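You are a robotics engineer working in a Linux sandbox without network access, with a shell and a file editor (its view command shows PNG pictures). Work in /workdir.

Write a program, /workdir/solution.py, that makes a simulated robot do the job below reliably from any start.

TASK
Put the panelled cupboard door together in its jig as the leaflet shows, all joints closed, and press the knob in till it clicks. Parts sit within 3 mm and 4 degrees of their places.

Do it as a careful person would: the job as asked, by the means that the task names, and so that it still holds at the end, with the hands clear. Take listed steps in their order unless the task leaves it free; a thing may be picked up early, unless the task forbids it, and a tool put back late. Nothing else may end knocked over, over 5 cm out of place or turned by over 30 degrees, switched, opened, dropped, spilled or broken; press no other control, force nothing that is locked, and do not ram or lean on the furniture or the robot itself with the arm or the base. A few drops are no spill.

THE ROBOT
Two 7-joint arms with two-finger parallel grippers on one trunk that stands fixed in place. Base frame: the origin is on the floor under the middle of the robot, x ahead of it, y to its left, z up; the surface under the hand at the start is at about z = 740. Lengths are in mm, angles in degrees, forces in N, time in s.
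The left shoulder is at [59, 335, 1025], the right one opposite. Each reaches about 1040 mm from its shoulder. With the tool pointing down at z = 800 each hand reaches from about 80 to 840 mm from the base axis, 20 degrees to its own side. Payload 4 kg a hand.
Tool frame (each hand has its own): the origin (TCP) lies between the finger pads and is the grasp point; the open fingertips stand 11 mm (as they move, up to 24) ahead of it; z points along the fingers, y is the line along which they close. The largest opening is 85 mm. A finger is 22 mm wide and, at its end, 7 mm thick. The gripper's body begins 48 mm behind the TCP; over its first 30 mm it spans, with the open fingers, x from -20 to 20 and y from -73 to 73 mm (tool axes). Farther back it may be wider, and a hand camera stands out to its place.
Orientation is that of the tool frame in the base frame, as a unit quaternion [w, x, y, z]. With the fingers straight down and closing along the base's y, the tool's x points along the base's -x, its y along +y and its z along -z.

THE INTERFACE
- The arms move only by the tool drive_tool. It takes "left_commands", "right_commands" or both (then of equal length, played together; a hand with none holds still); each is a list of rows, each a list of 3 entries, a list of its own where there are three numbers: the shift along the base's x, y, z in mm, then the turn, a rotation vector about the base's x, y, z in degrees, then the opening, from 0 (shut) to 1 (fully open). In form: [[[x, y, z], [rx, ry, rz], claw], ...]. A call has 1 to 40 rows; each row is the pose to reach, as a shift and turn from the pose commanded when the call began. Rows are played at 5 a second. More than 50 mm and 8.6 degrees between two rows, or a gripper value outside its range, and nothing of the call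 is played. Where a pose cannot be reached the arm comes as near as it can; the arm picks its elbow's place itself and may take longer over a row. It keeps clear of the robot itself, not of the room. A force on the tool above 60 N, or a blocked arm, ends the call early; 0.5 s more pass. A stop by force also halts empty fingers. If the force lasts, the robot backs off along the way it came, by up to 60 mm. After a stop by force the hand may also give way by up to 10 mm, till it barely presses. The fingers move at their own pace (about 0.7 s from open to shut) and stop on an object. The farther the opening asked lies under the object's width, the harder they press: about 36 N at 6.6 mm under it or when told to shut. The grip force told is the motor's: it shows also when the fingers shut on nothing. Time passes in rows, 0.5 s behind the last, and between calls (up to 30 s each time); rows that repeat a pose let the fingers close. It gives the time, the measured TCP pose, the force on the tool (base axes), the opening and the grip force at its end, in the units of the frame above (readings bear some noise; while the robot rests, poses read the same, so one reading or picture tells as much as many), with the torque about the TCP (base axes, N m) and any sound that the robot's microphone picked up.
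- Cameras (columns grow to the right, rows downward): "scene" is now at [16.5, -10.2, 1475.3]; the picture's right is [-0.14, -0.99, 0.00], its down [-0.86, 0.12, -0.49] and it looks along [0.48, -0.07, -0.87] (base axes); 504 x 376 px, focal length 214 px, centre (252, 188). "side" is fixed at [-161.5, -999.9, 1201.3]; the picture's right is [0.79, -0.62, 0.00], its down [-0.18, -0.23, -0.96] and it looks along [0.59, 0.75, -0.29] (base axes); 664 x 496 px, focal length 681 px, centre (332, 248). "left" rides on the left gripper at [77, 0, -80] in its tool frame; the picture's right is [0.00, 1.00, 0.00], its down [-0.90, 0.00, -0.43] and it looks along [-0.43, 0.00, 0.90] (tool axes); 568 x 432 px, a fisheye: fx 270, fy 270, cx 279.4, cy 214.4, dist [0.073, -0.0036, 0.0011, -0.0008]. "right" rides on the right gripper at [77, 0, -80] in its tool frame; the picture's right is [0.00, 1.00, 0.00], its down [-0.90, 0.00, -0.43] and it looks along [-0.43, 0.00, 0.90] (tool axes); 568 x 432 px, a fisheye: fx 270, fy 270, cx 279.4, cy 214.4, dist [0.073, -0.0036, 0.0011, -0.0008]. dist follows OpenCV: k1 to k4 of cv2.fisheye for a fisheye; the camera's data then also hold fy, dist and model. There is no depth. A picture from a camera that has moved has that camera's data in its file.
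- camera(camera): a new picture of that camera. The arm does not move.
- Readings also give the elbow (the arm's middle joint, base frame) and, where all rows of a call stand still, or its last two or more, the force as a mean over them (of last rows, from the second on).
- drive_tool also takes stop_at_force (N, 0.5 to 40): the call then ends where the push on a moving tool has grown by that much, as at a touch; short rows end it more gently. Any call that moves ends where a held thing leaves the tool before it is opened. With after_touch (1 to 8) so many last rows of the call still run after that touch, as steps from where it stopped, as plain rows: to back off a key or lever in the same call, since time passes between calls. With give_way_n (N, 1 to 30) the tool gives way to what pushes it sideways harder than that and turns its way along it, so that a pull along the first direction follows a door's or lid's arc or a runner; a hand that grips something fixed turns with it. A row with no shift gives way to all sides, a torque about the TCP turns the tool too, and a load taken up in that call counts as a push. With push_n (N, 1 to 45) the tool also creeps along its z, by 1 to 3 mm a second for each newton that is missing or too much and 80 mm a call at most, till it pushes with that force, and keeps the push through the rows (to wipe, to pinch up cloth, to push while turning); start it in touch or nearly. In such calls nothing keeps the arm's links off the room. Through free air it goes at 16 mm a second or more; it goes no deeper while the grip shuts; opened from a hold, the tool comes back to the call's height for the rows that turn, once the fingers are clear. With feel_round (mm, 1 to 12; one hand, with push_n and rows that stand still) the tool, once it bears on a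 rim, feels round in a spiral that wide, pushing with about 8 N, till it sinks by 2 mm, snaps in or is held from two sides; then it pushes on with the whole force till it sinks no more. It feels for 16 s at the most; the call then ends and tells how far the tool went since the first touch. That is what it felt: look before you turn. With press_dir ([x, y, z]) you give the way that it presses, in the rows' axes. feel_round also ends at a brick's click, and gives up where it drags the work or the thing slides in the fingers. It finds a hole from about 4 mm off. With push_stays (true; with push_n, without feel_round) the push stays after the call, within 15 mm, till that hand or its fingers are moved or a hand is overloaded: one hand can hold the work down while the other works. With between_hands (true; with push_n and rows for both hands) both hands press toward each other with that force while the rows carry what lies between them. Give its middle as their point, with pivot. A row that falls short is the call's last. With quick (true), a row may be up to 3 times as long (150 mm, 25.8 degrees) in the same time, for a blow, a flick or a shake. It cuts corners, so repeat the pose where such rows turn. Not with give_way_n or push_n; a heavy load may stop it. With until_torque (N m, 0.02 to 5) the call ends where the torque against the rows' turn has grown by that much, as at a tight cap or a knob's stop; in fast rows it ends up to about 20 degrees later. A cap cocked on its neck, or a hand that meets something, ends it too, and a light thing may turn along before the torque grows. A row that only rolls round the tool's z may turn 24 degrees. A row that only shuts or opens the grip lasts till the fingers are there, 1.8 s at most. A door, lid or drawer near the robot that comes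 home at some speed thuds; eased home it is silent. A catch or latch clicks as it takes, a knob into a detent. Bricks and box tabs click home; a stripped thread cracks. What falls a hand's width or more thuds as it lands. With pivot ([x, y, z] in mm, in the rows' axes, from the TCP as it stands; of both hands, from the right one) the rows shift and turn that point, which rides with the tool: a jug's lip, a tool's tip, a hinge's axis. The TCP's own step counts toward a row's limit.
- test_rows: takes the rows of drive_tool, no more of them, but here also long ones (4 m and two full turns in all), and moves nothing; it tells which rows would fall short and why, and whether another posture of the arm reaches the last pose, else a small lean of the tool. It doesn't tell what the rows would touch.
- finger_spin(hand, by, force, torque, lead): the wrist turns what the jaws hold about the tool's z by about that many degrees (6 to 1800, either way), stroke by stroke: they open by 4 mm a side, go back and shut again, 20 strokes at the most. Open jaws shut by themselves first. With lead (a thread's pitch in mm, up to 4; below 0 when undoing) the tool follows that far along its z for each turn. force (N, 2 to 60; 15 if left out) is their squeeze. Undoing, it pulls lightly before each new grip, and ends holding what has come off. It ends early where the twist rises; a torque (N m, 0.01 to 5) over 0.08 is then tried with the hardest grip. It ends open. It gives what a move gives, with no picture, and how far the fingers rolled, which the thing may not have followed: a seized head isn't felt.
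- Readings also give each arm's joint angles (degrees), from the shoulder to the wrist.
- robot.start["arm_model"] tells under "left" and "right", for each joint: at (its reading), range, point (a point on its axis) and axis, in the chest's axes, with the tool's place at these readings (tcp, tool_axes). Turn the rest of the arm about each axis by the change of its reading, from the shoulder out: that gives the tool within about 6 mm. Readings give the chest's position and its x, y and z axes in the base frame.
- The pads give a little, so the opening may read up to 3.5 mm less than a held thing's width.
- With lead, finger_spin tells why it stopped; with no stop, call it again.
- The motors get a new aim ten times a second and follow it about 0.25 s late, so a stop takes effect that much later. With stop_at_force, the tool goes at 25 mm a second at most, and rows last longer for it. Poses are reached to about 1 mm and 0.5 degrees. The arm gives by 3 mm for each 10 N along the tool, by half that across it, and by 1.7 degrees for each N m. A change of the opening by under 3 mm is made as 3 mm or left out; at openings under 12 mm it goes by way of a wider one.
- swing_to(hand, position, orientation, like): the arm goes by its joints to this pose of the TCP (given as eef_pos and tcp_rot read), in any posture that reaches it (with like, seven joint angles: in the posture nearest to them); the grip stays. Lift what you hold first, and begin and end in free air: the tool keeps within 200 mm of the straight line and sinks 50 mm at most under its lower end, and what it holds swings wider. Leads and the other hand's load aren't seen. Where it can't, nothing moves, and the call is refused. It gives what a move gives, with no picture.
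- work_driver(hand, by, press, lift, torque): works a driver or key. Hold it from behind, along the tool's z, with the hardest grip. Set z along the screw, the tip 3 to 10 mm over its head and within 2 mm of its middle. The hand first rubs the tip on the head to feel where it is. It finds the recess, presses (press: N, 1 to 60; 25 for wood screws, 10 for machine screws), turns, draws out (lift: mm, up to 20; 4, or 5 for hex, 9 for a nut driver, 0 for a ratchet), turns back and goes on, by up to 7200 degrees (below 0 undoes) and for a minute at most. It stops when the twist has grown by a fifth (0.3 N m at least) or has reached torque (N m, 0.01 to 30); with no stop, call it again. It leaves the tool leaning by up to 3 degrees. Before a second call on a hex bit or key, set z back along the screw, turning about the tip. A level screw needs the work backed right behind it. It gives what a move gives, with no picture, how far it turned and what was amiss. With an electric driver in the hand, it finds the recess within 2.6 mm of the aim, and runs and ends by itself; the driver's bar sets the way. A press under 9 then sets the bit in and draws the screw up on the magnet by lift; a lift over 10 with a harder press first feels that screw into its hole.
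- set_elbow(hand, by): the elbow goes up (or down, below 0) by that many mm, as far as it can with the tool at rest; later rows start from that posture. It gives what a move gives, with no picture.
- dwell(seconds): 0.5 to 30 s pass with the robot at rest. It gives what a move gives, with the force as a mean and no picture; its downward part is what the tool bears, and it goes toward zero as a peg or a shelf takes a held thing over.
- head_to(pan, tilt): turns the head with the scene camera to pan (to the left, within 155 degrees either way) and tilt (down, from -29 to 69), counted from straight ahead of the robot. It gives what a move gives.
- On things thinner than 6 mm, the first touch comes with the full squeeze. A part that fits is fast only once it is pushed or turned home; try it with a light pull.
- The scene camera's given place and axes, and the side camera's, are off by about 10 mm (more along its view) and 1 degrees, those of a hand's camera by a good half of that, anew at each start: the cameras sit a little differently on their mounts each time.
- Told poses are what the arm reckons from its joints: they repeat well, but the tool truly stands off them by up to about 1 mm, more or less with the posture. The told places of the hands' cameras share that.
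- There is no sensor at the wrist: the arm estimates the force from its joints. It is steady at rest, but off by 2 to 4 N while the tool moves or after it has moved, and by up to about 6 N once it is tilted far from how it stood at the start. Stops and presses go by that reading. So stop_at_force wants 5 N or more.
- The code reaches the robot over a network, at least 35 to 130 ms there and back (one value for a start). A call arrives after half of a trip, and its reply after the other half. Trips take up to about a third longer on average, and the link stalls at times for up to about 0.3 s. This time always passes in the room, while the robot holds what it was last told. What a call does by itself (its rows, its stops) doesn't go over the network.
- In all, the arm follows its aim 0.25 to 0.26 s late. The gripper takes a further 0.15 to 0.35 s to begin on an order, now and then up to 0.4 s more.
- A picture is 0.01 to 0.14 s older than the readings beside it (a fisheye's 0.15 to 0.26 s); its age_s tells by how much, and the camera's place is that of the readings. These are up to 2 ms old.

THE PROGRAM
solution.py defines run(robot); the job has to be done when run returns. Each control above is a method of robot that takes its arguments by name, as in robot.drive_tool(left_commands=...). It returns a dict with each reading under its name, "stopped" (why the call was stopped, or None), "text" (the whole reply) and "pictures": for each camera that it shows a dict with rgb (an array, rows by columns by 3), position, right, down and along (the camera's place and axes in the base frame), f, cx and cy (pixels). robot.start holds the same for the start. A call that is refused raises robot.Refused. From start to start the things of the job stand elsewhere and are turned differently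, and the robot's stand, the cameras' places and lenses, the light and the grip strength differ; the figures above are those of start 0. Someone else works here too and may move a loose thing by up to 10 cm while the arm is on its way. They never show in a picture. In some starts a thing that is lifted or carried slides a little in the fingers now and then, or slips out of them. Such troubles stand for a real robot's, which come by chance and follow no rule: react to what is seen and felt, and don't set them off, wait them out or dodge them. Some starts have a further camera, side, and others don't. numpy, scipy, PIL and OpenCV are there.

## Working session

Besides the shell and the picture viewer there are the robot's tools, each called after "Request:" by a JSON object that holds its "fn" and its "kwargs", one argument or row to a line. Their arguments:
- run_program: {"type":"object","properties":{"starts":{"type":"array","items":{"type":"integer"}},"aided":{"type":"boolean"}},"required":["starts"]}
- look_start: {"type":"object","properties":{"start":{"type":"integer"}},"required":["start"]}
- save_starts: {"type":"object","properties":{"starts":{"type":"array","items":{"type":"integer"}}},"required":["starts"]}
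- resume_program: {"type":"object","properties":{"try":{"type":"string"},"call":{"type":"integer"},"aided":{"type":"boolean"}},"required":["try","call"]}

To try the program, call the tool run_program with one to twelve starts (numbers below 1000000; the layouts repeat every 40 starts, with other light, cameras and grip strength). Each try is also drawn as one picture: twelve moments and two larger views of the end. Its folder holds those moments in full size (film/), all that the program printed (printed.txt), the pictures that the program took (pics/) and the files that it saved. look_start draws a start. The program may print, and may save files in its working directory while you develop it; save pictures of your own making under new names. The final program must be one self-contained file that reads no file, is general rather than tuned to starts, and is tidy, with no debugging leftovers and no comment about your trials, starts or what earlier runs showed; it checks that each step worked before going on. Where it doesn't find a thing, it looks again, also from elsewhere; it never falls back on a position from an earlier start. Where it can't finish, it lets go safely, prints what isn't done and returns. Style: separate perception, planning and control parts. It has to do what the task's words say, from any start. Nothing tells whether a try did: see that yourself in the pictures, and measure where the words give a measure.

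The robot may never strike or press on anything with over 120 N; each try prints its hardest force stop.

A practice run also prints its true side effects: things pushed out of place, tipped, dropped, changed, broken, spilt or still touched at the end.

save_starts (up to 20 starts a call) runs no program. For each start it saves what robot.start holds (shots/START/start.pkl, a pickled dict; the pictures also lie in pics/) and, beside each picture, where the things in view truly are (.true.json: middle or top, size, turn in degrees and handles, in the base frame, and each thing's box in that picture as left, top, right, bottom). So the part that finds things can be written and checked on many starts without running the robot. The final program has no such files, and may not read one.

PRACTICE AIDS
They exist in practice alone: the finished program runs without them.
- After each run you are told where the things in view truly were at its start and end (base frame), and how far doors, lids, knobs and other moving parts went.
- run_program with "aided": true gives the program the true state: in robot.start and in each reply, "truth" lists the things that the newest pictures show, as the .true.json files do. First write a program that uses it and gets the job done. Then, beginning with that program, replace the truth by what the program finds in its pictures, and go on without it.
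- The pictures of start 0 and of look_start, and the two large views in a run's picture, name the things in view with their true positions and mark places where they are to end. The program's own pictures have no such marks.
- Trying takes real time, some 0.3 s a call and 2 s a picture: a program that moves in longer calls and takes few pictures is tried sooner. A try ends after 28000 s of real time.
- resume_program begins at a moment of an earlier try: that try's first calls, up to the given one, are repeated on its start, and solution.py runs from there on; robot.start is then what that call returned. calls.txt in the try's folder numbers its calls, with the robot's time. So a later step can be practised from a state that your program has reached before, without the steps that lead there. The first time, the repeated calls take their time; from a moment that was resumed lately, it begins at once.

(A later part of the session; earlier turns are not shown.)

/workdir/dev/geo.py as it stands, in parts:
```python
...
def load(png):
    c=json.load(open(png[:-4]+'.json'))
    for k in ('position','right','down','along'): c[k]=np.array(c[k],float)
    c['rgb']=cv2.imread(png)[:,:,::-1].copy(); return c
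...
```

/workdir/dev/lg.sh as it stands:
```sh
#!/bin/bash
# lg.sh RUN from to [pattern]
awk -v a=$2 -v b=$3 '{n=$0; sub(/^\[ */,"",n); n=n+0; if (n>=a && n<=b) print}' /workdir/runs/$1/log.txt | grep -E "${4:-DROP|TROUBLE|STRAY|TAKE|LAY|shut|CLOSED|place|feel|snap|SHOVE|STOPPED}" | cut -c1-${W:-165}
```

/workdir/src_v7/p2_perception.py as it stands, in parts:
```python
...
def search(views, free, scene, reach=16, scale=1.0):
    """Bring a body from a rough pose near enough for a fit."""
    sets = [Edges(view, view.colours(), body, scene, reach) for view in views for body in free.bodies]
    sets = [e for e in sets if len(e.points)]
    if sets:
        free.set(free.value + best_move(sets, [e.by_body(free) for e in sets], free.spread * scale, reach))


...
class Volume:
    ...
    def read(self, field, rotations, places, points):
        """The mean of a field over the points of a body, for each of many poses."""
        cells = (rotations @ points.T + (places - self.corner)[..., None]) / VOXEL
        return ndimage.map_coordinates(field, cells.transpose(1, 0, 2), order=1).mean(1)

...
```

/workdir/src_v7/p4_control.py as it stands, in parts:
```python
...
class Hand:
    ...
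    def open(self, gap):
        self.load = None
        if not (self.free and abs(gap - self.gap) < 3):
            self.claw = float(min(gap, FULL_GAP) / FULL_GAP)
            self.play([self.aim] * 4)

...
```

```bash
cd /workdir && tail -c +29400 src/p3_planning.py
```

```text
f.grip = part, slot, pick, grip
        self.symmetry, self.cost, self.meeting = symmetry, cost, meeting

    def delivery(self, jig):
        """The tool pose to which the first hand brings the part."""
        before_slot = shift(-self.slot.way * self.slot.travel) @ jig.T @ self.slot.T @ self.symmetry
        return (before_slot if self.meeting is None else self.meeting) @ self.pick.grip.T


def direct_plans(part, slot, goal, options, fixed):
    plans = []
    for side in (LEFT, RIGHT):
        mine = [pick for pick in options if pick.side == side]
        ends = placings(side, {pick.grip for pick in mine}, slot, goal, fixed)
        plans += [Plan(part, slot, pick, pick.grip, ends[pick.grip][1], pick.cost + ends[pick.grip][0])
                  for pick in mine if pick.grip in ends]
    return sorted(plans, key=lambda plan: plan.cost)


MEETINGS = np.array([shift(place) @ turn(Z, yaw) @ turn(X, roll)
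                     for place in ((-150, 0, 170), (-150, 0, 230), (-200, 0, 260), (-170, 110, 240), (-170, -110, 240))
                     for yaw in range(0, 360, 30) for roll in range(0, 360, 15)])


@lru_cache(maxsize=None)
def hands_apart(first, second):
    """Whether one hand can come to its grip, and the other leave its own, with both on the part."""
    for mover, stayer in ((first, second), (second, first)):
        still = Boxes([Body("hand", stayer.T, hand_shape(round(stayer.width)))])
        if clearance(sweep(mover.T, -mover.T[:3, 2] * RETREAT, 28), hand_boxes(mover.width + 22), still).min() < 8:
            return False
    return True


def handover_plans(part, slot, goal, options, fixed, most=4):
    """Plans in which the other hand takes the part over in the air before the jig."""
    meetings = shift((goal[0, 3], 0, BENCH)) @ MEETINGS
    grips = [grip for grip in grips_of(part.kind) if not grip.rough and grip.width <= WIDTH]
    ends = {side: placings(side, grips, slot, goal, fixed) for side in (LEFT, RIGHT)}
    pairs = [(pick.cost + 2 * grip.cost + cost, pick, grip, symmetry)
             for pick in options[:120] for grip, (cost, symmetry) in ends[-pick.side].items()]
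    plans = []
    for cost, pick, grip, symmetry in sorted(pairs, key=lambda pair: pair[0]):
        if len(plans) >= 3 * most:
            break
        if not hands_apart(pick.grip, grip):
            continue
        giver, taker = meetings @ pick.grip.T, meetings @ grip.T
        spread = pick.side * (wrists(giver) - wrists(taker))[:, 1]
        swing = Rotation.from_matrix(giver[:, :3, :3] @ pick.tool(part)[:3, :3].T).magnitude()
        costs = (strain(pick.side, giver) + strain(-pick.side, taker) + excess(-spread, -380, 120) + 0.3 * swing
                 + excess(giver[:, 2, 2], -0.55, 0.3) + excess(taker[:, 2, 2], -0.55, 0.3) + (meetings[:, 2, 3] - BENCH - 170) / 200)
        for k in np.argsort(costs)[:12]:
            if np.isfinite(costs[k]) and min(
                    clearance([giver[k], taker[k]], hand_boxes(FULL_GAP), fixed).min(),
                    clearance(meetings[k], part_boxes(part), fixed)[0]) > 22:
                plans.append(Plan(part, slot, pick, grip, symmetry, cost + costs[k] + 1, meetings[k]))
                break
    return sorted(plans, key=lambda plan: plan.cost)[:most]


def plans_for(part, slot, goal, fixed, passing=False):
    """Ways to get a part into its slot, the best first; a stile may change hands, with passing any bar or panel."""
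    options = picks(part, fixed, rough=False)
    plans = direct_plans(part, slot, goal, options, fixed)
    if options and part.kind != "knob" and (passing or not plans and part.kind.endswith("stile")):
        plans += handover_plans(part, slot, goal, options, fixed)
    return sorted(plans, key=lambda plan: plan.cost)


def best_pairs(costs):
    """Of all (part, slot) pairs, those that leave like parts their easier slots; the easiest first."""
    def in_all(pair):
        part, slot = pair
        return costs[pair] + sum(cost for (p, s), cost in costs.items()
                                 if s.kind == slot.kind and p is not part and s is not slot)

    return sorted((pair for pair in costs if in_all(pair) <= min(in_all(p) for p in costs if p[1].kind == pair[1].kind)),
                  key=costs.get)


def engaged(part, slot, jig):
    """Whether a part stands in its slot, home or not."""
    for symmetry in SYMMETRIES[slot.kind]:
        move, spin = step_between(jig.T @ slot.T @ symmetry, part.T)
        short = -move @ slot.way
        if -4 < short < slot.travel - 2 and np.linalg.norm(move + short * slot.way) < 4 and np.linalg.norm(spin) < 12:
            return True
    return False


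def press_points(slot, jig):
    """Places on top of a seated part at which it is pressed home."""
    skin = apply(jig.T @ slot.T, SHAPES[slot.kind].skin)
    top = np.r_[skin.mean(0)[:2], skin[:, 2].max()]
    return [top + place * jig.T[:3, 1] for place in ((-70, 70, -70) if slot.kind.endswith("stile") else (0,))]


def pokes(point, jig, rise, fixed):
    """Ways (cost, side, tool pose) to put the shut fingertips on a point from this high above, the best first."""
    found = []
    for side, tilt, flip in itertools.product((LEFT, RIGHT), range(-45, 46, 15), (HALF_TURNS[0], HALF_TURNS[3])):
        tool = pinch(point, -Z, jig.T[:3, 0], tilt, 0) @ flip
        tool = tool @ shift(11 * X * np.sign(tool[2, 0]) * bool(tilt))
        coming = sweep(tool, Z * rise, 25)
        cost = strain(side, coming).max() + (tilt / 30) ** 2
        if np.isfinite(cost) and clearance(coming, hand_boxes(0), fixed).min() > 2:
            found.append((cost, side, tool))
    return sorted(found, key=lambda way: way[0])


def braces(stile, side, presser, fixed):
    """Ways (cost, side, tool pose) to hold the top stile while the other hand, at this pose, presses the knob."""
    other, opened = Boxes([Body("hand", presser, hand_shape(40))]), hand_boxes(THICKNESS + 16)
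    found = []
    for place, tilt, flip in itertools.product(range(-135, 136, 15), range(-60, 61, 15), (HALF_TURNS[0], HALF_TURNS[3])):
        tool = stile.T @ pinch((place, 6, 0), Y, Z, tilt, THICKNESS) @ flip
        coming = sweep(tool, -tool[:3, 2] * RETREAT, 28)
        cost = strain(side, coming).max() + abs(place - HOLE_PLACE[0]) / 40 + (tilt / 50) ** 2
        if np.isfinite(cost) and clearance(coming, opened, other).min() > 10 and clearance(coming, opened, fixed).min() > 3:
            found.append((cost, side, tool))
    return sorted(found, key=lambda way: way[0])


CLAMP_WIDTH = THICKNESS + COLLAR - HEAD_BACK


def clamps(stile, fixed):
    """Ways (cost, side, tool pose) to span the knob's head and the back of its stile with the jaws, the best first."""
    middle, found = HOLE_PLACE + Z * (CLAMP_WIDTH / 2 - THICKNESS + 0.5), []
    for side, tilt, flip in itertools.product((LEFT, RIGHT), range(-60, 61, 15), (HALF_TURNS[0], HALF_TURNS[3])):
        tool = stile.T @ pinch(middle, Y, Z, tilt, CLAMP_WIDTH) @ shift(9 * Z) @ flip
        coming = sweep(tool, -tool[:3, 2] * RETREAT, 28)
        cost = strain(side, coming).max() + (tilt / 50) ** 2
        if np.isfinite(cost) and clearance(coming, hand_boxes(CLAMP_WIDTH + 18), fixed).min() > 3:
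            found.append((cost, side, tool))
    return sorted(found, key=lambda way: way[0])


# ---- Laying a part down where it is handier ----------------------------------

def free_spots(part, jig, fixed):
    """Roomy places on the bench about the jig where the part could lie: a few for each way it may point."""
    rest = KNOB_LYING if part.kind == "knob" else shift(Z * (BENCH + part.shape.boxes[:, 1, 2].max()))
    origin = jig.position * (1, 1, 0)
    places = origin + np.array(list(itertools.product(range(-240, 60, 25), range(-330, 400, 25), [0])))
    spots = []
    for yaw in range(0, 360, 30):
        poses = np.array([shift(place) for place in places]) @ turn(Z, yaw) @ rest
        nearest = places[:, 0] + apply(turn(Z, yaw), part.shape.skin)[:, 0].min()
        room = clearance(shift(Z * 0.5) @ poses, part_boxes(part), fixed, cap=70)
        worth = room / 35 - (np.linalg.norm(places[:, :2] - (480, 0), axis=1) / 230) ** 2
        worth[(room < 14) | (nearest < origin[0] - BRINK + (60 if part.kind == "knob" else 15))] = -np.inf
        for _ in range(3):
            k = worth.argmax()
            if np.isfinite(worth[k]):
                spots.append((worth[k], poses[k]))
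                worth[np.linalg.norm(places - places[k], axis=1) < 110] = -np.inf
    return sorted(spots, key=lambda spot: -spot[0])


def resting_ways(part):
    """The moves of a lying part after which it rests at the same spot: rolled, turned over, or a bar on its edge."""
    if part.kind in ("knob", "panel"):
        return SYMMETRIES[part.kind]
    return HALF_TURNS[:2] + [shift(Z * (WIDTH - THICKNESS) / 2) @ turn(X, angle) for angle in (-90, 90)]


def layings(part, pick, spot):
    """The poses at a spot in which the part can be laid with this pick's grip, the hand pointing down."""
    poses = [spot @ way for way in resting_ways(part)]
    return [T for T, tool in zip(poses, poses @ pick.grip.T) if tool[2, 2] < -0.5 and abs(tool[2, 1]) < 0.3]


def best_laying(part, options, spot, fixed):
    """The pick, and the part's pose at the spot, with which it is laid there most easily."""
    best, tried = (np.inf, None, None), 0
    for pick in options:
        if pick.cost >= best[0] or tried >= 30:
            break
        poses = layings(part, pick, spot)
        tried += bool(poses)
        for T in poses:
            cost = pick.cost + placing_cost(pick.side, pick.grip, shift(Z) @ T, -Z, 20, fixed)
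            if cost < best[0]:
                best = (cost, pick, T)
    return best


def shifts_for(part, options, scene, onward, bound=np.inf):
    """Ways (cost, pick, new pose) to lay a part where the rest, as onward(pose) tells it, costs less than the bound."""
    others = [body for body in scene.obstacles(part) if body is not scene.bench]
    fixed, found = Boxes(scene.obstacles(part)), []
    for worth, spot in free_spots(part, scene.jig, Boxes(others)):
        cost, pick, goal = best_laying(part, options, spot, fixed)
        rest = onward(goal) if pick else np.inf
        if rest < bound:
            found.append((cost - worth + 2 * rest, pick, goal))
            if len(found) >= 8 and min(option[0] for option in found) < options[0].cost + 1:
                break
    return sorted(found, key=lambda option: option[0])


# ---- Pushing a part that cannot be gripped -----------------------------------

SHOVE = 34.0


def shoving_ways(part, scene):
    """The level directions (cost, direction) in which a part is free to slide to a handier place, the best first."""
    others = Boxes(body for body in scene.obstacles(part) if body is not scene.bench)
    fixed, found = Boxes(scene.obstacles(part)), []
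    for heading in range(0, 360, 20):
        way = turn(Z, heading)[:3, 0]
        path = sweep(shift(Z) @ part.T, SHOVE * way, 8)
        room = clearance(path, part_boxes(part), others, 40)
        nearest = apply(path[-1], part.shape.skin)[:, 0].min() - scene.jig.position[0]
        if room.min() > min(room[0], 3) - 1.5 and nearest > 50 - BRINK:
            cost = min([pick.cost for pick in picks(part.at(path[-1]), fixed)[:1]] + [8.0])
            found.append((cost + (room[0] - room[-1]) / 12, way))
    return sorted(found, key=lambda option: option[0])


def shoves(part, scene):
    """Ways (cost, side, tool pose, direction, from above) to slide a part with the shut fingertips, the best first.

    They push it from behind, or bear on a flat top and draw it along.  A knob that stands on its head is
    pushed by its pin, so that it falls over.
    """
    fixed, own, fingers = Boxes(scene.obstacles(part)), part_boxes(part, part.T), hand_boxes(0)
    top, found = apply(part.T, part.shape.skin)[:, 2].max(), []
    heights = [height for height in BENCH + np.array([3, PLATE + 2, RACK_TOP + 3, JIG_TOP + 3]) if height < top - 8]
    if part.kind == "knob" and part.T[2, 0] > 0.9:
        heights = [top - 9]
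    if part.kind != "knob" and abs(part.T[2, 2]) > 0.99:
        heights.append(top + 3.5)
    leans = [np.eye(4)] + [turn(axis, angle) for axis in (X, Y) for angle in (-20, 20, -40, 40)]
    for worth, way in shoving_ways(part, scene)[:8]:
        for height, roll, lean in itertools.product(heights, range(0, 360, 90), leans):
            tool = frame(way, -Z) @ lean @ turn(Z, roll)
            corners = apply(tool, [(x, y, fingertip(0)) for x in span(11) for y in span(7.5)])
            tool = shift(np.r_[part.position[:2], height] - np.r_[corners.mean(0)[:2], corners[:, 2].min()]) @ tool
            behind = sweep(tool, -way * (part.shape.radius + 40), 2.5)
            tool = behind[np.argmax(clearance(behind, fingers, own, 5) > 3)]
            path = np.concatenate([sweep(tool, -tool[:3, 2] * RETREAT, 14), sweep(tool, way * (SHOVE + 3), 14)])
            room = min(clearance(path, fingers, fixed, 6).min(), clearance(path[:5], fingers, own, 6).min())
            if room > 1.5:
                cost = worth + (height - BENCH) / 15 + (1 - lean[2, 2]) * 4 + excess(-room, -5, 4)
                found += [(cost + strain(side, path).max() + 3 * setbacks_at(part, side, tool), side, tool, way, height > top)
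                          for side in (LEFT, RIGHT)]
    return sorted((option for option in found if np.isfinite(option[0])), key=lambda option: option[0])
```

```bash
cd /workdir && for s in 127 130 139; do echo == $s; awk '/DROP panel/{f=1} f' runs/029_start$s/log.txt | grep -E "DROP|TROUBLE|STRAY|TAKE|LAY|shut|CLOSED|feel|snap|SHOVE|STOPPED|taken" | head -24 | cut -c1-165; done
```

```text
== 127
[387] DROP panel [ 564.72 -312.69  876.89] [-49.31   8.26  18.02]
[389] TROUBLE the panel slipped out of the right hand (last fit 0.77 145)
[390]   snap 390
[453] STRAY panel [ 564.72 -312.69] (array([ 610.82, -310.88,  771.25]), array([-0., -0.,  1.]))
[453]   snap 453
[453] TAKE panel [ 610.82 -310.88  771.25] -1 cost 4.0 toolz [-0.  0. -1.] w 72 open 82 
[460]   feel right (10.0,) False went [  0.7  -0.2 -33. ] left [-0.26 -0.52 -0.3 ] F [-1.8  0.4  0.8]
[461]   feel right (6,) True went [-0.6 -0.1 -7.1] left [ 0.31 -0.42 -5.2 ] F [-1.8 -0.4  2.3]
[462]   shut right 72.0 72.0 [-2.2  0.6  7.6]
[463]   feel right (12,) False went [-2.3  0.1  5.9] left [ 0.52 -0.32  1.  ] F [-2.6  1.1 -1.6]
[465] TROUBLE the panel is stuck (last fit 0.77 176)
[465]   snap 465
[492]   snap 492
[492] TAKE panel [ 611.69 -311.91  771.25] -1 cost 4.1 toolz [-0.  0. -1.] w 72 open 82 
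[499]   feel right (10.0,) False went [ -0.2   0.  -34.5] left [-0.36 -0.01  0.9 ] F [-1.8  0.1  0.7]
[500]   feel right (6,) True went [-1.  -0.3 -4.7] left [ 0.6   0.29 -6.4 ] F [-1.1  0.4  2.1]
[501]   shut right 72.0 72.0 [-2.4 -0.9  7.2]
[502]   feel right (12,) False went [-1.5  0.3  7.9] left [-0.08 -0.21  0.3 ] F [-1.8 -1.   0.5]
[504] TROUBLE the panel is stuck (last fit 0.83 177)
[504]   snap 504
[531]   snap 531
[531] TAKE panel [ 609.58 -310.81  771.25] -1 cost 7.0 toolz [-0.  0. -1.] w 72 open 82 
[539]   feel right (10.0,) False went [  0.1   0.  -33.4] left [-0.17 -0.06 -0.2 ] F [-2.5  1.5 -0.1]
[540]   feel right (6,) True went [ 0.3  0.2 -5.9] left [-0.5  -0.26 -6.3 ] F [-2.5  0.2  0.8]
== 130
[329] DROP panel [ 697.74 -313.75  881.3 ] [14.15 47.96 22.36]
[331] TROUBLE the panel slipped out of the right hand (last fit 0.83 188)
[332]   snap 332
[393] STRAY panel [ 697.74 -313.75] (array([ 769.4 , -318.81,  750.06]), array([0.02, 0.02, 1.  ]))
[393]   snap 393
[393] TAKE panel [ 613.32 -362.38  808.5 ] -1 cost 0.0 toolz [ 0.01 -0.   -1.  ] w 14 open 30 
[405]   feel right (10.0,) False went [  0.5  -0.1 -49.8] left [-0.1   0.12  0.28] F [ 0.4 -0.4  1. ]
[406]   shut right 14.0 14.0 [ 0.  -0.3  1.1]
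[407]   feel right (12,) False went [ 0.2 -0.6 18.2] left [-0.29  0.63 -0.42] F [ 0.6 -1.4 -2. ]
[408]   taken option 0 gap 14.0 [ -18.   43.  -27.   75.   20.   66. -100.]
[426]   feel right (8,) True went [   0.5   -0.8 -136.9] left [-0.22  0.79 -6.32] F [ 0.  -0.7  0.4]
[427]   feel right (18,) False went [ 0.4 -0.2 -0.5] left [-0.62  0.99 -8.82] F [-2.6 -3.8 13.6]
[432] CLOSED right panel
[432]   snap 432
[432] TAKE panel [ 769.4  -318.81  750.06] -1 cost 4.4 toolz [-0.02  0.02 -1.  ] w 72 open 82 
[442]   feel right (10.0,) False went [ -0.5  -0.4 -33.9] left [0.5  0.86 0.1 ] F [-0.2 -2.1  0.4]
[443]   feel right (6,) True went [ 1.1 -1.1 -3.8] left [-0.86  2.2  -8.1 ] F [-1.2 -1.4  6.3]
[446]   shut right 72.0 72.2 [-0.7 -4.1  7.1]
[447]   feel right (12,) False went [-2.3  2.2  6.3] left [ 1.43 -1.03  4.76] F [-0.5 -1.  -1.6]
[450] TROUBLE the panel is stuck (last fit 0.75 164)
[450]   snap 450
[506] STRAY panel [ 770.99 -320.67] (array([ 767.95, -317.62,  749.98]), array([0.01, 0.01, 1.  ]))
[506]   snap 506
[506] TAKE panel [ 767.95 -317.62  749.98] -1 cost 4.3 toolz [-0.01  0.01 -1.  ] w 72 open 82 
== 139
[306] DROP panel [ 666.78 -157.2   889.58] [-16.67 108.73  31.48]
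[308] TROUBLE the panel slipped out of the right hand (last fit 0.82 189)
[309]   snap 309
[356] STRAY panel [ 666.78 -157.2 ] (array([727.14, -11.44, 749.93]), array([-0.01, -0.03,  1.  ]))
[356]   snap 356
[356] TAKE panel [ 613.52 -264.98  808.49] -1 cost 0.1 toolz [ 0.    0.41 -0.91] w 14 open 30 
[367]   feel right (10.0,) False went [ -0.1   0.4 -49.5] left [ 0.27  0.17 -0.45] F [ 0.5 -1.5  0.4]
[368]   shut right 14.0 13.9 [ 0.6 -1.5  0.3]
[369]   feel right (12,) False went [ 0.  -0.1 17.3] left [ 0.25  0.27 -0.25] F [-0.3  0.  -0.7]
[370]   taken option 0 gap 13.9 [-22.  46. -27.  76.  -6.  62. -85.]
[389]   feel right (8,) True went [  -0.1    0.2 -136.8] left [-0.1   0.24 -6.15] F [0.2 0.6 2.5]
[390]   feel right (18,) False went [0.3 0.  0. ] left [-0.4   0.24 -9.15] F [-2.5 -2.  13.6]
[395] CLOSED left panel
[395]   snap 395
[395] TAKE panel [727.14 -11.44 749.93] 1 cost 8.2 toolz [-0.02 -0.37 -0.93] w 72 open 82 
[414]   feel left (10.0,) False went [ -0.5  -0.3 -33.9] left [-0.14  0.06  0.23] F [0.  0.2 1.8]
[415]   feel left (6,) True went [ 0.8 -2.4 -5.4] left [-1.17 -1.96 -5.53] F [-0.7 -0.9  3.8]
[416]   shut left 72.0 71.9 [-2.5  0.1  6. ]
[417]   feel left (12,) False went [-1.9  0.4  7.1] left [ 0.24 -0.09  1.34] F [ 0.3 -0.7 -1.3]
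[419] TROUBLE the panel is stuck (last fit 0.61 174)
[419]   snap 419
[454]   snap 454
[454] TAKE panel [728.78 -11.32 749.93] 1 cost 8.3 toolz [-0.02 -0.37 -0.93] w 72 open 82 
[462]   feel left (10.0,) False went [ -0.4  -0.3 -33.1] left [ 0.27  0.08 -0.17] F [ 0.6 -1.1  2.5]
```

```bash
cd /workdir && for s in 142 146 135; do echo == $s; awk '/DROP (panel|knob)/{f=1} f' runs/029_start$s/log.txt | grep -E "DROP|TROUBLE|STRAY|TAKE|LAY|CLOSED|snap|SHOVE|STOPPED|INSTALL|load|short|SOUND" | head -42 | cut -c1-175; done
```

```text
== 142
[337] DROP panel [ 697.49 -110.27  873.17] [-34.78 104.36  13.81]
[354] TROUBLE the panel cannot be made out in the hand (last fit 0.35 203)
[357]   snap 357
[428] STRAY panel [ 662.36 -214.69] None
[472] STRAY panel [667.57  -4.61] None
[513] STRAY panel [709.  51.] None
[547] STRAY panel [ 684. -131.] None
[637]   snap 637
[637] INSTALL right panel 0.2
[637] TAKE panel [ 662.38 -257.57  808.49] -1 cost 0.1 toolz [-0.   -0.41 -0.91] w 14 open 30 
[665]   load 2 moved(tool) [-0.33  0.18  0.54] [-0.24 -0.16 -0.09] match 0.86 0.87 290 err [0.33 0.25 0.22] cam [0.5, 0.7] rest [0.87, 0.78, 0.0, 0.86, 0.25]
[670]   load 2 moved(tool) [ 0.02 -0.16 -0.22] [0.05 0.14 0.03] match 0.88 0.90 297 err [0.28 0.23 0.21] cam [0.4, 0.8] rest [0.88, 0.75, 0.0, 0.87, 0.3]
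[674]   load 2 moved(tool) [-0.07 -0.03 -0.07] [-0.04  0.12  0.03] match 0.85 0.87 297 err [0.28 0.23 0.21] cam [0.4, 0.7] rest [0.88, 0.73, 0.0, 0.84, 0.28]
[678]   load 2 moved(tool) [-0.02  0.    0.06] [0.01 0.04 0.03] match 0.88 0.90 297 err [0.28 0.23 0.2 ] cam [0.3, 0.7] rest [0.85, 0.66, 0.0, 0.83, 0.3]
[681]   short 132.77
[681]   short 132.77
[681]   short 132.77
[687]   load 2 moved(tool) [-4.5  -0.16 -0.92] [-0.02 10.57 -0.1 ] match 0.84 0.87 237 err [0.3  0.25 0.22] cam [0.7, 0.7] rest [0.88, 0.8, 0.0, 0.88, 0.28]
[691]   load 2 moved(tool) [ 0.69  0.06 -0.23] [-0.04  0.06 -0.1 ] match 0.84 0.87 239 err [0.28 0.23 0.21] cam [0.5, 0.5] rest [0.85, 0.75, 0.0, 0.79, 0.23]
[695]   load 2 moved(tool) [-0.37  0.15 -0.15] [ 0.01  0.1  -0.03] match 0.86 0.89 238 err [0.28 0.24 0.22] cam [0.7, 0.4] rest [0.87, 0.76, 0.0, 0.74, 0.24]
[698]   short 138.32
[698]   short 138.32
[698]   short 138.32
[703]   load 2 moved(tool) [-2.04 -0.29 -0.25] [0.07 4.62 0.09] match 0.87 0.91 237 err [0.3  0.25 0.22] cam [0.6, 0.7] rest [0.87, 0.76, 0.0, 0.85, 0.24]
[707]   load 2 moved(tool) [ 0.35  0.1  -0.22] [ 0.08 -0.11  0.03] match 0.85 0.88 237 err [0.29 0.23 0.22] cam [0.5, 0.3] rest [0.84, 0.66, 0.0, 0.72, 0.2]
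[711]   load 2 moved(tool) [ 0.33 -0.08 -0.06] [ 0.03  0.08 -0.07] match 0.85 0.88 236 err [0.29 0.23 0.22] cam [0.4, 0.4] rest [0.84, 0.75, 0.0, 0.71, 0.19]
[714]   short 136.00
[714]   short 136.00
[714]   short 136.00
[720]   load 2 moved(tool) [-3.35  0.19 -0.3 ] [-0.04  6.58 -0.06] match 0.84 0.87 234 err [0.32 0.25 0.23] cam [0.5, 0.7] rest [0.86, 0.78, 0.0, 0.85, 0.19]
[725]   load 2 moved(tool) [ 0.61 -0.07  0.17] [ 0.06  0.13 -0.05] match 0.85 0.88 235 err [0.29 0.24 0.24] cam [0.4, 0.7] rest [0.82, 0.77, 0.0, 0.42, 0.18]
[729]   load 2 moved(tool) [ 0.1   0.1  -0.08] [0.04 0.08 0.04] match 0.85 0.87 235 err [0.3  0.24 0.24] cam [0.6, 0.8] rest [0.84, 0.77, 0.0, 0.44, 0.21]
[732]   short 136.15
[732]   short 136.15
[732]   short 136.15
[737]   load 2 moved(tool) [-2.04  0.24 -0.47] [ 0.01  5.18 -0.07] match 0.81 0.84 234 err [0.33 0.25 0.25] cam [0.4, 0.5] rest [0.82, 0.74, 0.0, 0.66, 0.18]
[741]   load 2 moved(tool) [ 0.03 -0.17  0.23] [-0.01  0.1   0.08] match 0.86 0.89 236 err [0.31 0.24 0.25] cam [0.3, 0.9] rest [0.8, 0.76, 0.0, 0.39, 0.21]
[745]   load 2 moved(tool) [0.12 0.03 0.01] [-0.03  0.05 -0.08] match 0.88 0.90 236 err [0.3  0.24 0.25] cam [0.3, 1.0] rest [0.82, 0.76, 0.0, 0.35, 0.17]
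[748]   short 132.86
[748]   short 132.86
[748]   short 132.86
[753]   load 2 moved(tool) [-0.94 -0.03  0.61] [-0.09  0.05 -0.09] match 0.84 0.87 234 err [0.29 0.24 0.24] cam [0.3, 0.9] rest [0.84, 0.7, 0.0, 0.87, 0.34]
== 146
[417] DROP panel [ 764.68 -267.85  880.  ] [52.23 96.81 21.49]
[419] TROUBLE the panel slipped out of the right hand (last fit 0.90 164)
[420]   snap 419
[486] STRAY panel [ 764.68 -267.85] (array([ 776.5 , -164.45,  770.18]), array([ 0.52, -0.01,  0.86]))
[486]   snap 485
[486] INSTALL right panel 2.1
[486] TAKE panel [ 783.05 -364.43  808.49] -1 cost 1.7 toolz [ 0.03 -0.41 -0.91] w 14 open 30 
[502] TROUBLE swing_to was refused: it found no way there; nothing moved (last fit 0.96 123)
[505] TROUBLE swing_to was refused: it found no way there; nothing moved (last fit 0.96 123)
[508] TROUBLE swing_to was refused: it found no way there; nothing moved (last fit 0.96 123)
[520]   load 2 moved(tool) [ 1.33 -0.23  0.7 ] [ 0.05  0.11 -0.13] match 0.95 0.94 259 err [0.37 0.26 0.24] cam [0.5, 0.3] rest [0.9, 0.98, 0.94, 0.15, 0.0]
[524]   load 2 moved(tool) [-0.19 -0.02 -0.38] [0.03 0.17 0.12] match 0.94 0.94 261 err [0.3  0.24 0.21] cam [0.6, 0.3] rest [0.9, 0.98, 0.92, 0.16, 0.0]
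[526]   short 0.26
[527]   short 0.06
[532] CLOSED right panel
[532]   snap 528
[532] SHOVE panel [ 776.5  -164.45  770.18]
[532] TROUBLE no panel can be taken (last fit 0.87 136)
[568]   snap 564
[568] SHOVE panel [ 776.5  -164.45  770.18]
[568] TROUBLE no panel can be taken (last fit 0.67 120)
[593]   snap 589
[593] SHOVE panel [ 776.5  -164.45  770.18]
[593] TROUBLE no panel can be taken (last fit 0.63 120)
[618]   snap 614
[618] SHOVE panel [ 776.5  -164.45  770.18]
[618] TROUBLE no panel can be taken (last fit 0.60 124)
[643]   snap 639
[643] SHOVE panel [ 776.5  -164.45  770.18]
[643] TROUBLE no panel can be taken (last fit 0.69 128)
[668]   snap 664
[668] TROUBLE no panel can be taken (last fit 0.65 131)
[693]   snap 689
[693] TROUBLE no panel can be taken (last fit 0.61 126)
== 135
[476] DROP knob [515.28  -8.11 788.28] [ 34.45 -36.24   0.69]
[478] TROUBLE the knob slipped out of the right hand (last fit 0.94 70)
[479]   snap 479
[520]   snap 520
[520] SHOVE knob [513.49 -41.99 749.72]
[535]   snap 535
[564]   snap 564
[564] SHOVE knob [513.18 -43.3  749.74]
[575]   snap 575
[603]   snap 603
[603] SHOVE knob [514.   -42.09 749.77]
[613]   snap 613
[639]   snap 639
[639] SHOVE knob [513.15 -42.06 749.79]
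[648]   snap 648
[677]   snap 677
[677] SHOVE knob [513.22 -42.02 749.75]
[686]   snap 686
[713]   snap 713
[713] TROUBLE no knob can be taken (last fit 0.87 302)
[738]   snap 738
[738] TROUBLE no knob can be taken (last fit 0.88 302)
[763]   snap 763
[763] TROUBLE no knob can be taken (last fit 0.88 302)
[788]   snap 788
[788] TROUBLE no knob can be taken (last fit 0.87 303)
[813]   snap 813
[813] TROUBLE no knob can be taken (last fit 0.86 300)
[838]   snap 838
[838] TROUBLE no knob can be taken (last fit 0.86 303)
[863]   snap 863
[863] TROUBLE no knob can be taken (last fit 0.85 300)
```

```bash
cd /workdir && cat /tmp/v.py; ls runs/029_start142/film | head -20; python - <<'E'
from PIL import Image
ims=[Image.open(f'/workdir/runs/029_start{s}/film.png') for s in (142,146,135)]
print([i.size for i in ims])
E
```

```text
import pickle,sys,numpy as np,cv2
run=sys.argv[1]; start,tape=pickle.load(open(f'/workdir/runs/{run}/tape.pkl','rb'))
a,b=int(sys.argv[2]),int(sys.argv[3]); step=int(sys.argv[4]) if len(sys.argv)>4 else 1
ims=[]
for n in range(a,b+1):
    nm,k,r=tape[n-1]
    if nm=='camera':
        im=np.asarray(r['pictures'][k['camera']]['rgb'])[::-1,::-1].copy(); cv2.putText(im,f"{n} {k['camera']}",(5,20),0,0.7,(255,0,0),2); ims.append(im)
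ims=ims[::step][:6]
while len(ims)%3: ims.append(ims[0]*0)
cv2.imwrite('/tmp/o.png',np.concatenate([np.concatenate(ims[i:i+3],1) for i in range(0,len(ims),3)])[:,:,::-1])
00_0s.png
01_44s.png
02_94s.png
03_168s.png
04_264s.png
05_412s.png
06_567s.png
07_751s.png
08_956s.png
09_1195s.png
10_1475s.png
11_1808s.png
[(1280, 1000), (1280, 1000), (1280, 1000)]
```

View /workdir/runs/029_start142/film.png

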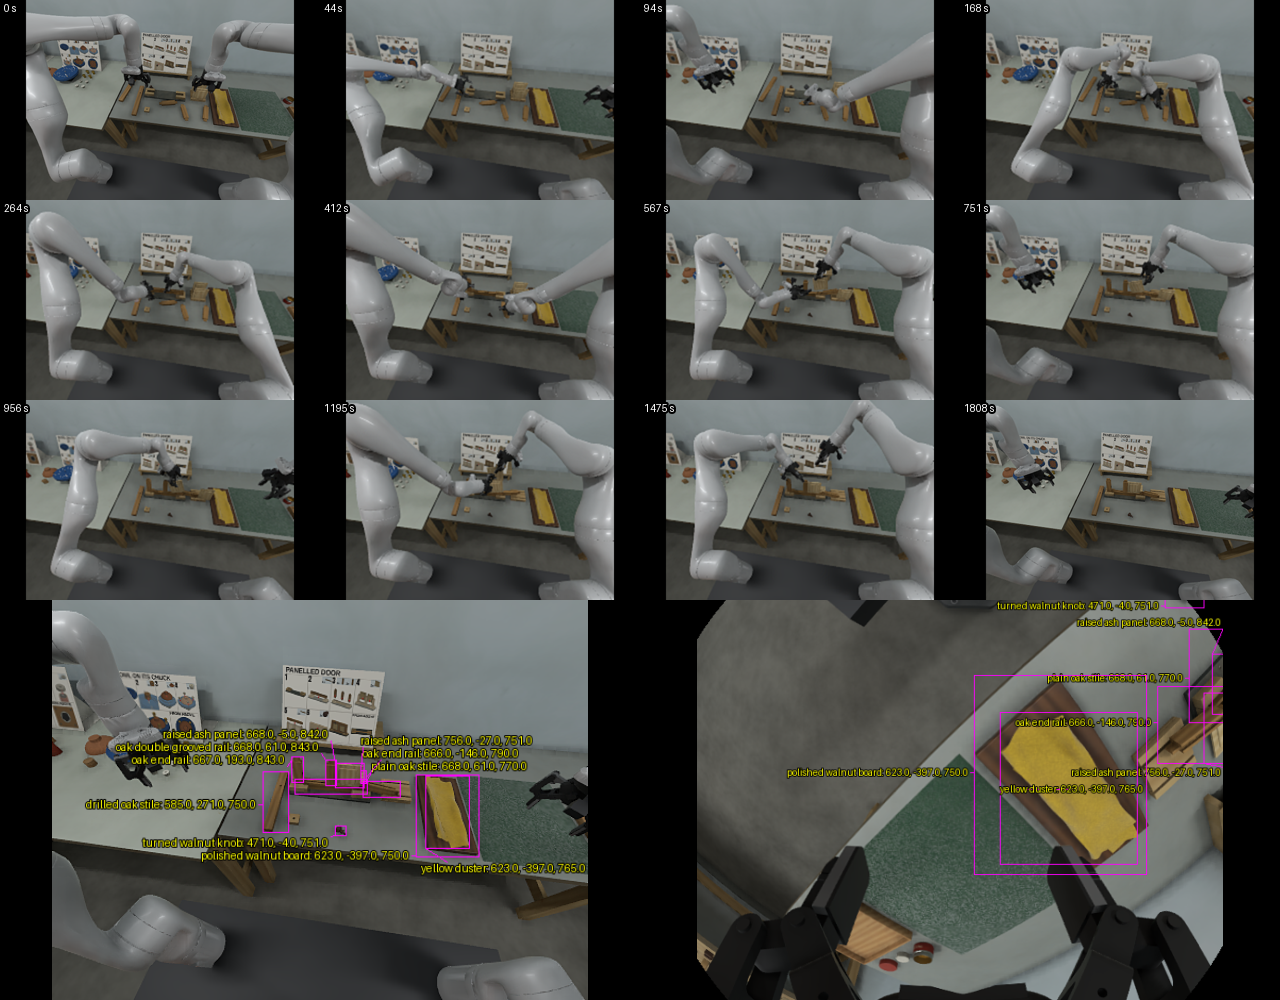

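```bash
cd /workdir && cat > /tmp/slips.py <<'E'
import glob,re,pickle,os,numpy as np
np.set_printoptions(precision=0,suppress=True)
for d in sorted(glob.glob('runs/0[12]*_start*')):
    if not os.path.exists(d+'/log.txt'): continue
    L=open(d+'/log.txt').read().split('\n')
    for i,l in enumerate(L):
        if 'TROUBLE' in l and 'slipped' in l and not any('DROP' in x for x in L[max(0,i-4):i]):
            n=int(re.match(r'\[ *(\d+)',l).group(1))
            take=[x for x in L[:i] if 'taken option' in x]
            t0=int(re.match(r'\[ *(\d+)',take[-1]).group(1)) if take else 0
            kind=re.search(r'the (.*) slipped out of the (\w+)',l)
            try:
                st,tape=pickle.load(open(d+'/tape.pkl','rb'))
            except Exception as e: continue
            h=kind.group(2)
            k=n-1
            while k>0 and not (isinstance(tape[k][2],dict) and 'left the tool' in str(tape[k][2].get('stopped'))) and k>n-4: k-=1
            r=tape[k][2]
            prev=[t[2] for t in tape[:k] if isinstance(t[2],dict) and h+'_eef_pos' in t[2]][-1]
            r0=[t[2] for t in tape[:t0] if isinstance(t[2],dict) and 'clock' in t[2]][-1] if t0 else prev
            after=[x for x in L[i:] if 'stock' in x and kind.group(1).split()[-1] in x][:1]
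            if not isinstance(r,dict) or 'clock' not in r: continue
            print(d[5:],kind.group(1),h,tape[k][0],'dt %.1f'%(r['clock']-r0['clock']),np.array(prev[h+'_eef_pos']),np.array(r[h+'_eef_pos']),'gap',r[h+'_finger_gap'],'|',after[0][6:60] if after else '')
E
python /tmp/slips.py; grep -n "BRINK" src/p1*.py src/p2*.py | head
```

```text
012_start0 middle rail right swing_to dt 28.4 [ 708.  107. 1132.] [ 749.   25. 1109.] gap 0.0 |   stock end rail [ 470.45 -350.47  750.  ] [ 0.93  0.3
012_start0 end rail left swing_to dt 1.3 [447. -23. 802.] [447. -23. 802.] gap 0.0 | 
020_start42 end rail left swing_to dt 3.5 [503. -15. 826.] [511.   5. 830.] gap 0.0 |   stock middle rail [ 497.78 -323.66  750.  ] [ 0.82 -
020_start42 drilled stile left drive_tool dt 0.7 [634. 146. 803.] [634. 150. 804.] gap 0.0 |   stock drilled stile [601.06 149.23 750.  ] [ 1.   -0
020_start42 drilled stile left swing_to dt 0.9 [530. 153. 800.] [530. 153. 800.] gap 0.0 |   stock drilled stile [598.46 150.6  750.  ] [ 1.   -0
020_start42 knob right swing_to dt 5.2 [ 479. -102.  802.] [ 474. -115.  823.] gap 0.0 |   stock knob [547.21 -81.85 754.23] [ 0.75 -0.62 -0.23
020_start43 panel right swing_to dt 0.9 [ 563. -315.  902.] [ 563. -314.  901.] gap 0.0 |   stock panel [ 632.82 -314.42  808.5 ] [-0. -1.  0.] 
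020_start49 panel right drive_tool dt 70.1 [ 613. -315.  852.] [ 614. -316.  902.] gap 0.0 |   stock panel [ 683.42 -314.62  808.49] [-0. -1.  0.] 
021_start48 end rail left swing_to dt 11.6 [786.  90. 804.] [786.  90. 804.] gap 0.0 |   stock end rail [795.86  77.4  750.  ] [-0.24 -0.97  
021_start48 end rail right drive_tool dt 140.8 [788.  50. 766.] [788.  51. 801.] gap 25.1 |   stock end rail [793.04  78.09 750.  ] [-0.25 -0.97  
021_start48 panel right swing_to dt 2.0 [ 733. -217.  896.] [720.  -7. 994.] gap 0.0 | 
021_start50 panel right swing_to dt 1.7 [ 614. -364.  901.] [ 636. -347.  951.] gap 0.0 |   stock panel [ 683.85 -364.08  808.51] [ 0.01 -1.    
021_start51 plain stile left drive_tool dt 1.2 [528. 337. 768.] [528. 337. 802.] gap 0.0 |   stock drilled stile [565.03 222.14 750.  ] [-1.    0
021_start51 end rail right swing_to dt 12.1 [ 429. -299.  827.] [ 450. -164.  899.] gap 21.2 |   stock end rail [ 471.05 -193.93  758.  ] [0.93 0.37 
021_start51 panel right swing_to dt 0.7 [ 632. -270.  902.] [ 633. -269.  902.] gap 0.0 |   stock panel [ 633.09 -261.78  808.49] [-0. -1.  0.] 
021_start51 panel right swing_to dt 0.6 [ 632. -267.  901.] [ 633. -267.  901.] gap 0.0 |   stock panel [ 633.07 -269.75  808.49] [-0. -1. -0.] 
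021_start54 drilled stile left swing_to dt 3.2 [752. 247. 800.] [755. 289. 806.] gap 11.5 |   stock drilled stile [684.58 280.73 750.  ] [ 0.98 -0
021_start59 drilled stile left swing_to dt 3.6 [664. 276. 802.] [520. 299. 882.] gap 0.0 |   stock drilled stile [542.91 260.67 750.  ] [ 0.78  0
022_start62 middle rail right swing_to dt 23.8 [ 514. -262.  827.] [ 545. -182.  827.] gap 0.0 |   stock middle rail [ 567.85 -203.23  750.  ] [ 0.89  
022_start62 panel right drive_tool dt 66.6 [ 663. -225.  850.] [ 663. -224.  900.] gap 0.0 |   stock panel [ 733.7  -214.21  808.48] [-0. -1.  0.] 
022_start64 end rail left swing_to dt 6.8 [432.  66. 872.] [499. 103. 882.] gap 0.0 |   stock end rail [ 430.15 -286.87  750.  ] [-0.89  0.4
022_start67 knob right swing_to dt 24.6 [573. -99. 831.] [531. -97. 824.] gap 0.0 |   stock knob [554.31 -79.02 750.54] [-0.  0.  1.] [-0.
022_start67 panel right swing_to dt 2.8 [ 611. -328.  841.] [ 564. -313.  839.] gap 42.4 |   stock panel [ 573.27 -332.64  748.82] [-0.12  0.99  
022_start67 panel right swing_to dt 4.0 [ 485. -322.  800.] [ 541. -133.  874.] gap 40.4 |   stock panel [573.45 -88.87 753.85] [ 0.43 -0.9   0.0
022_start67 knob left swing_to dt 2.7 [474. -85. 802.] [475. -32. 807.] gap 0.0 |    stock knob [547.65 -30.15 753.82] [-0.48 -0.84 -0.2
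022_start71 plain stile left swing_to dt 1.4 [516. 278. 828.] [516. 278. 828.] gap 0.0 |   stock drilled stile [515.97 188.34 750.  ] [ 0.97 -0
022_start71 panel right drive_tool dt 94.2 [ 563. -299.  852.] [ 563. -299.  902.] gap 0.0 |   stock panel [ 633.7  -301.06  808.5 ] [-0. -1.  0.] 
022_start71 knob right swing_to dt 19.1 [368. -60. 803.] [388. -65. 817.] gap 0.0 |    stock knob [339.47 -70.17 750.1 ] [0. 0. 1.] [-0.99
022_start72 plain stile left swing_to dt 1.0 [568. 301. 803.] [568. 301. 802.] gap 0.0 |   stock drilled stile [754.1  -94.32 750.  ] [-0.05  1
028_start108 middle rail right drive_tool dt 1.6 [ 715. -107.  802.] [ 716. -107.  882.] gap 0.0 |   stock end rail [379.46 -16.33 750.  ] [0.71 0.7  0. 
028_start74 middle rail left swing_to dt 2.6 [434.   4. 800.] [477.  27. 845.] gap 0.0 |   stock end rail [729.02 -13.52 750.  ] [ 0.34 -0.94 -
028_start78 middle rail right swing_to dt 12.5 [ 505. -243.  827.] [ 511. -199.  829.] gap 1.5 |   stock end rail [ 476.54 -362.93  750.  ] [-0.98  0.2
028_start85 plain stile left swing_to dt 0.6 [594. 304. 802.] [594. 303. 803.] gap 0.0 |   stock drilled stile [601.65 221.24 750.  ] [-1.   -0
028_start85 end rail right swing_to dt 2.4 [ 446. -229.  801.] [ 462. -212.  816.] gap 17.8 |   stock end rail [ 489.27 -328.88  750.  ] [-0.98  0.2
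029_start121 knob left swing_to dt 6.1 [542.  76. 930.] [542.  76. 930.] gap 0.0 | 
029_start126 end rail right swing_to dt 17.6 [811. -75. 828.] [799. -63. 850.] gap 0.0 |   stock middle rail [497.9  -70.57 750.  ] [ 0.11  0.9
029_start126 middle rail right swing_to dt 4.1 [496. -75. 825.] [578. -76. 885.] gap 0.0 |   stock end rail [ 519.58 -239.8   750.  ] [ 0.12 -0.9
029_start126 knob right swing_to dt 1.6 [ 449. -251.  802.] [ 476. -162.  812.] gap 0.0 | 
029_start129 end rail right swing_to dt 2.4 [ 490. -137.  801.] [ 502. -154.  843.] gap 2.9 |   stock middle rail [ 795.36 -144.98  750.  ] [-0.36  
029_start129 drilled stile left swing_to dt 1.1 [558. 197. 803.] [558. 197. 802.] gap 0.0 |   stock drilled stile [594.67 202.19 750.  ] [-1.   -0
029_start129 drilled stile left swing_to dt 2.5 [558. 213. 802.] [552. 195. 841.] gap 0.0 |   stock drilled stile [576.11 205.32 750.  ] [-0.84 -0
029_start146 end rail right swing_to dt 5.5 [ 558. -312.  802.] [ 598. -332.  951.] gap 0.0 |   stock end rail [ 639.24 -387.35  750.  ] [ 0.32  0.9
src/p1_geometry.py:301:BRINK = 277.0  # how far the bench's front edge lies before the middle of the jig
```

```bash
cd /workdir && W=200 dev/lg.sh 029_start135 519 578 "SHOVE|approach|feel|place|stock knob|STOPPED|SOUND"; W=200 dev/lg.sh 029_start126 757 890 "SHOVE|approach|feel|place|stock knob|STOPPED|SOUND"; python /tmp/v.py 029_start135 510 530
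```

```text
[520]   stock knob [513.49 -41.99 749.72] [0.01 0.   1.  ] [-0.  1. -0.]
[520] SHOVE knob [513.49 -41.99 749.72]
[529]   approach right [490.29 -50.43 796.49] [ 0.  0. -1.] [-0.94 -0.34  0.  ] [0.94 0.34 0.  ] False
[531]   place [-0.31 -1.31  0.01] [-1.22 -0.23  0.84] match 0.87 91
[532]   feel right (8,) False went [  0.3   0.3 -55.2] left [-0.01 -0.23  0.39] F [ 0.8 -0.1  1.4]
[533]   feel right (7,) False went [34.6 13.   2. ] left [ 0.16 -0.58 -1.61] F [-0.4  0.3  4.4]
[564]   stock knob [513.18 -43.3  749.74] [0.   0.02 1.  ] [-0.02  1.   -0.02]
[564] SHOVE knob [513.18 -43.3  749.74]
[569]   approach right [525.52 -64.68 796.56] [ 0.  0. -1.] [ 0.5  -0.87  0.  ] [-0.5   0.87  0.  ] False
[571]   place [0.82 1.21 0.03] [ 1.37 -0.67  1.14] match 0.89 92
[572]   feel right (8,) False went [ -0.1  -0.6 -54.9] left [-0.08  0.62 -0.14] F [-0.7 -0.5  2.5]
[573]   feel right (7,) False went [-18.7  33.3   1.4] left [ 0.12 -0.64 -1.54] F [ 0.3 -1.4  4.3]
[758]   stock knob [ 426.64 -239.76  749.71] [-0.01  0.    1.  ] [ 0.  1. -0.]
[758] SHOVE knob [ 426.64 -239.76  749.71]
[766]   approach right [ 404.42 -239.76  796.49] [ 0.  0. -1.] [-1. -0.  0.] [1. 0. 0.] False
[768]   place [-0.27  0.19 -0.01] [-0.33  0.62  0.38] match 0.78 92
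[769]   feel right (8,) False went [ -0.1  -0.1 -55.2] left [-0.08  0.44 -0.01] F [0.7 0.2 0.5]
[770]   feel right (7,) False went [37.9  0.5  1.9] left [-0.98 -0.06 -1.91] F [0.5 1.  5.4]
[803]   stock knob [ 426.37 -239.57  749.71] [0.   0.01 1.  ] [-0.01  1.   -0.01]
[803] SHOVE knob [ 426.37 -239.57  749.71]
[806]   approach right [ 403.17 -248.01  796.49] [ 0.  0. -1.] [0.94 0.34 0.  ] [0.94 0.34 0.  ] False
[808]   place [-0.16 -0.31 -0.03] [ 1.02 -0.05 -0.29] match 0.90 91
[809]   feel right (8,) False went [  0.    0.1 -56. ] left [-0.03  0.39  0.79] F [-0.1 -0.2  0. ]
[810]   feel right (7,) False went [35.9 13.7  2.7] left [-1.16 -0.66 -1.91] F [-0.4  0.4  3.7]
[841]   stock knob [ 426.2  -239.88  749.67] [ 0.   -0.01  1.  ] [-0.    1.    0.01]
[841] SHOVE knob [ 426.2  -239.88  749.67]
[844]   approach right [ 403.   -231.44  796.44] [ 0.  0. -1.] [ 0.94 -0.34  0.  ] [ 0.94 -0.34  0.  ] False
[846]   place [-0.77 -0.18 -0.01] [ 0.29 -0.16  0.28] match 0.84 92
[847]   feel right (8,) False went [ -0.7   0.3 -55.3] left [0.5  0.16 0.24] F [1.1 0.9 0.1]
[848]   feel right (7,) False went [ 35.5 -12.9   0.1] left [-0.23  0.41  0.14] F [ 0.3 -0.1  0.7]
[887]   stock knob [ 452.42 -251.58  752.5 ] [ 0.89 -0.39 -0.25] [0.41 0.91 0.03]
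```

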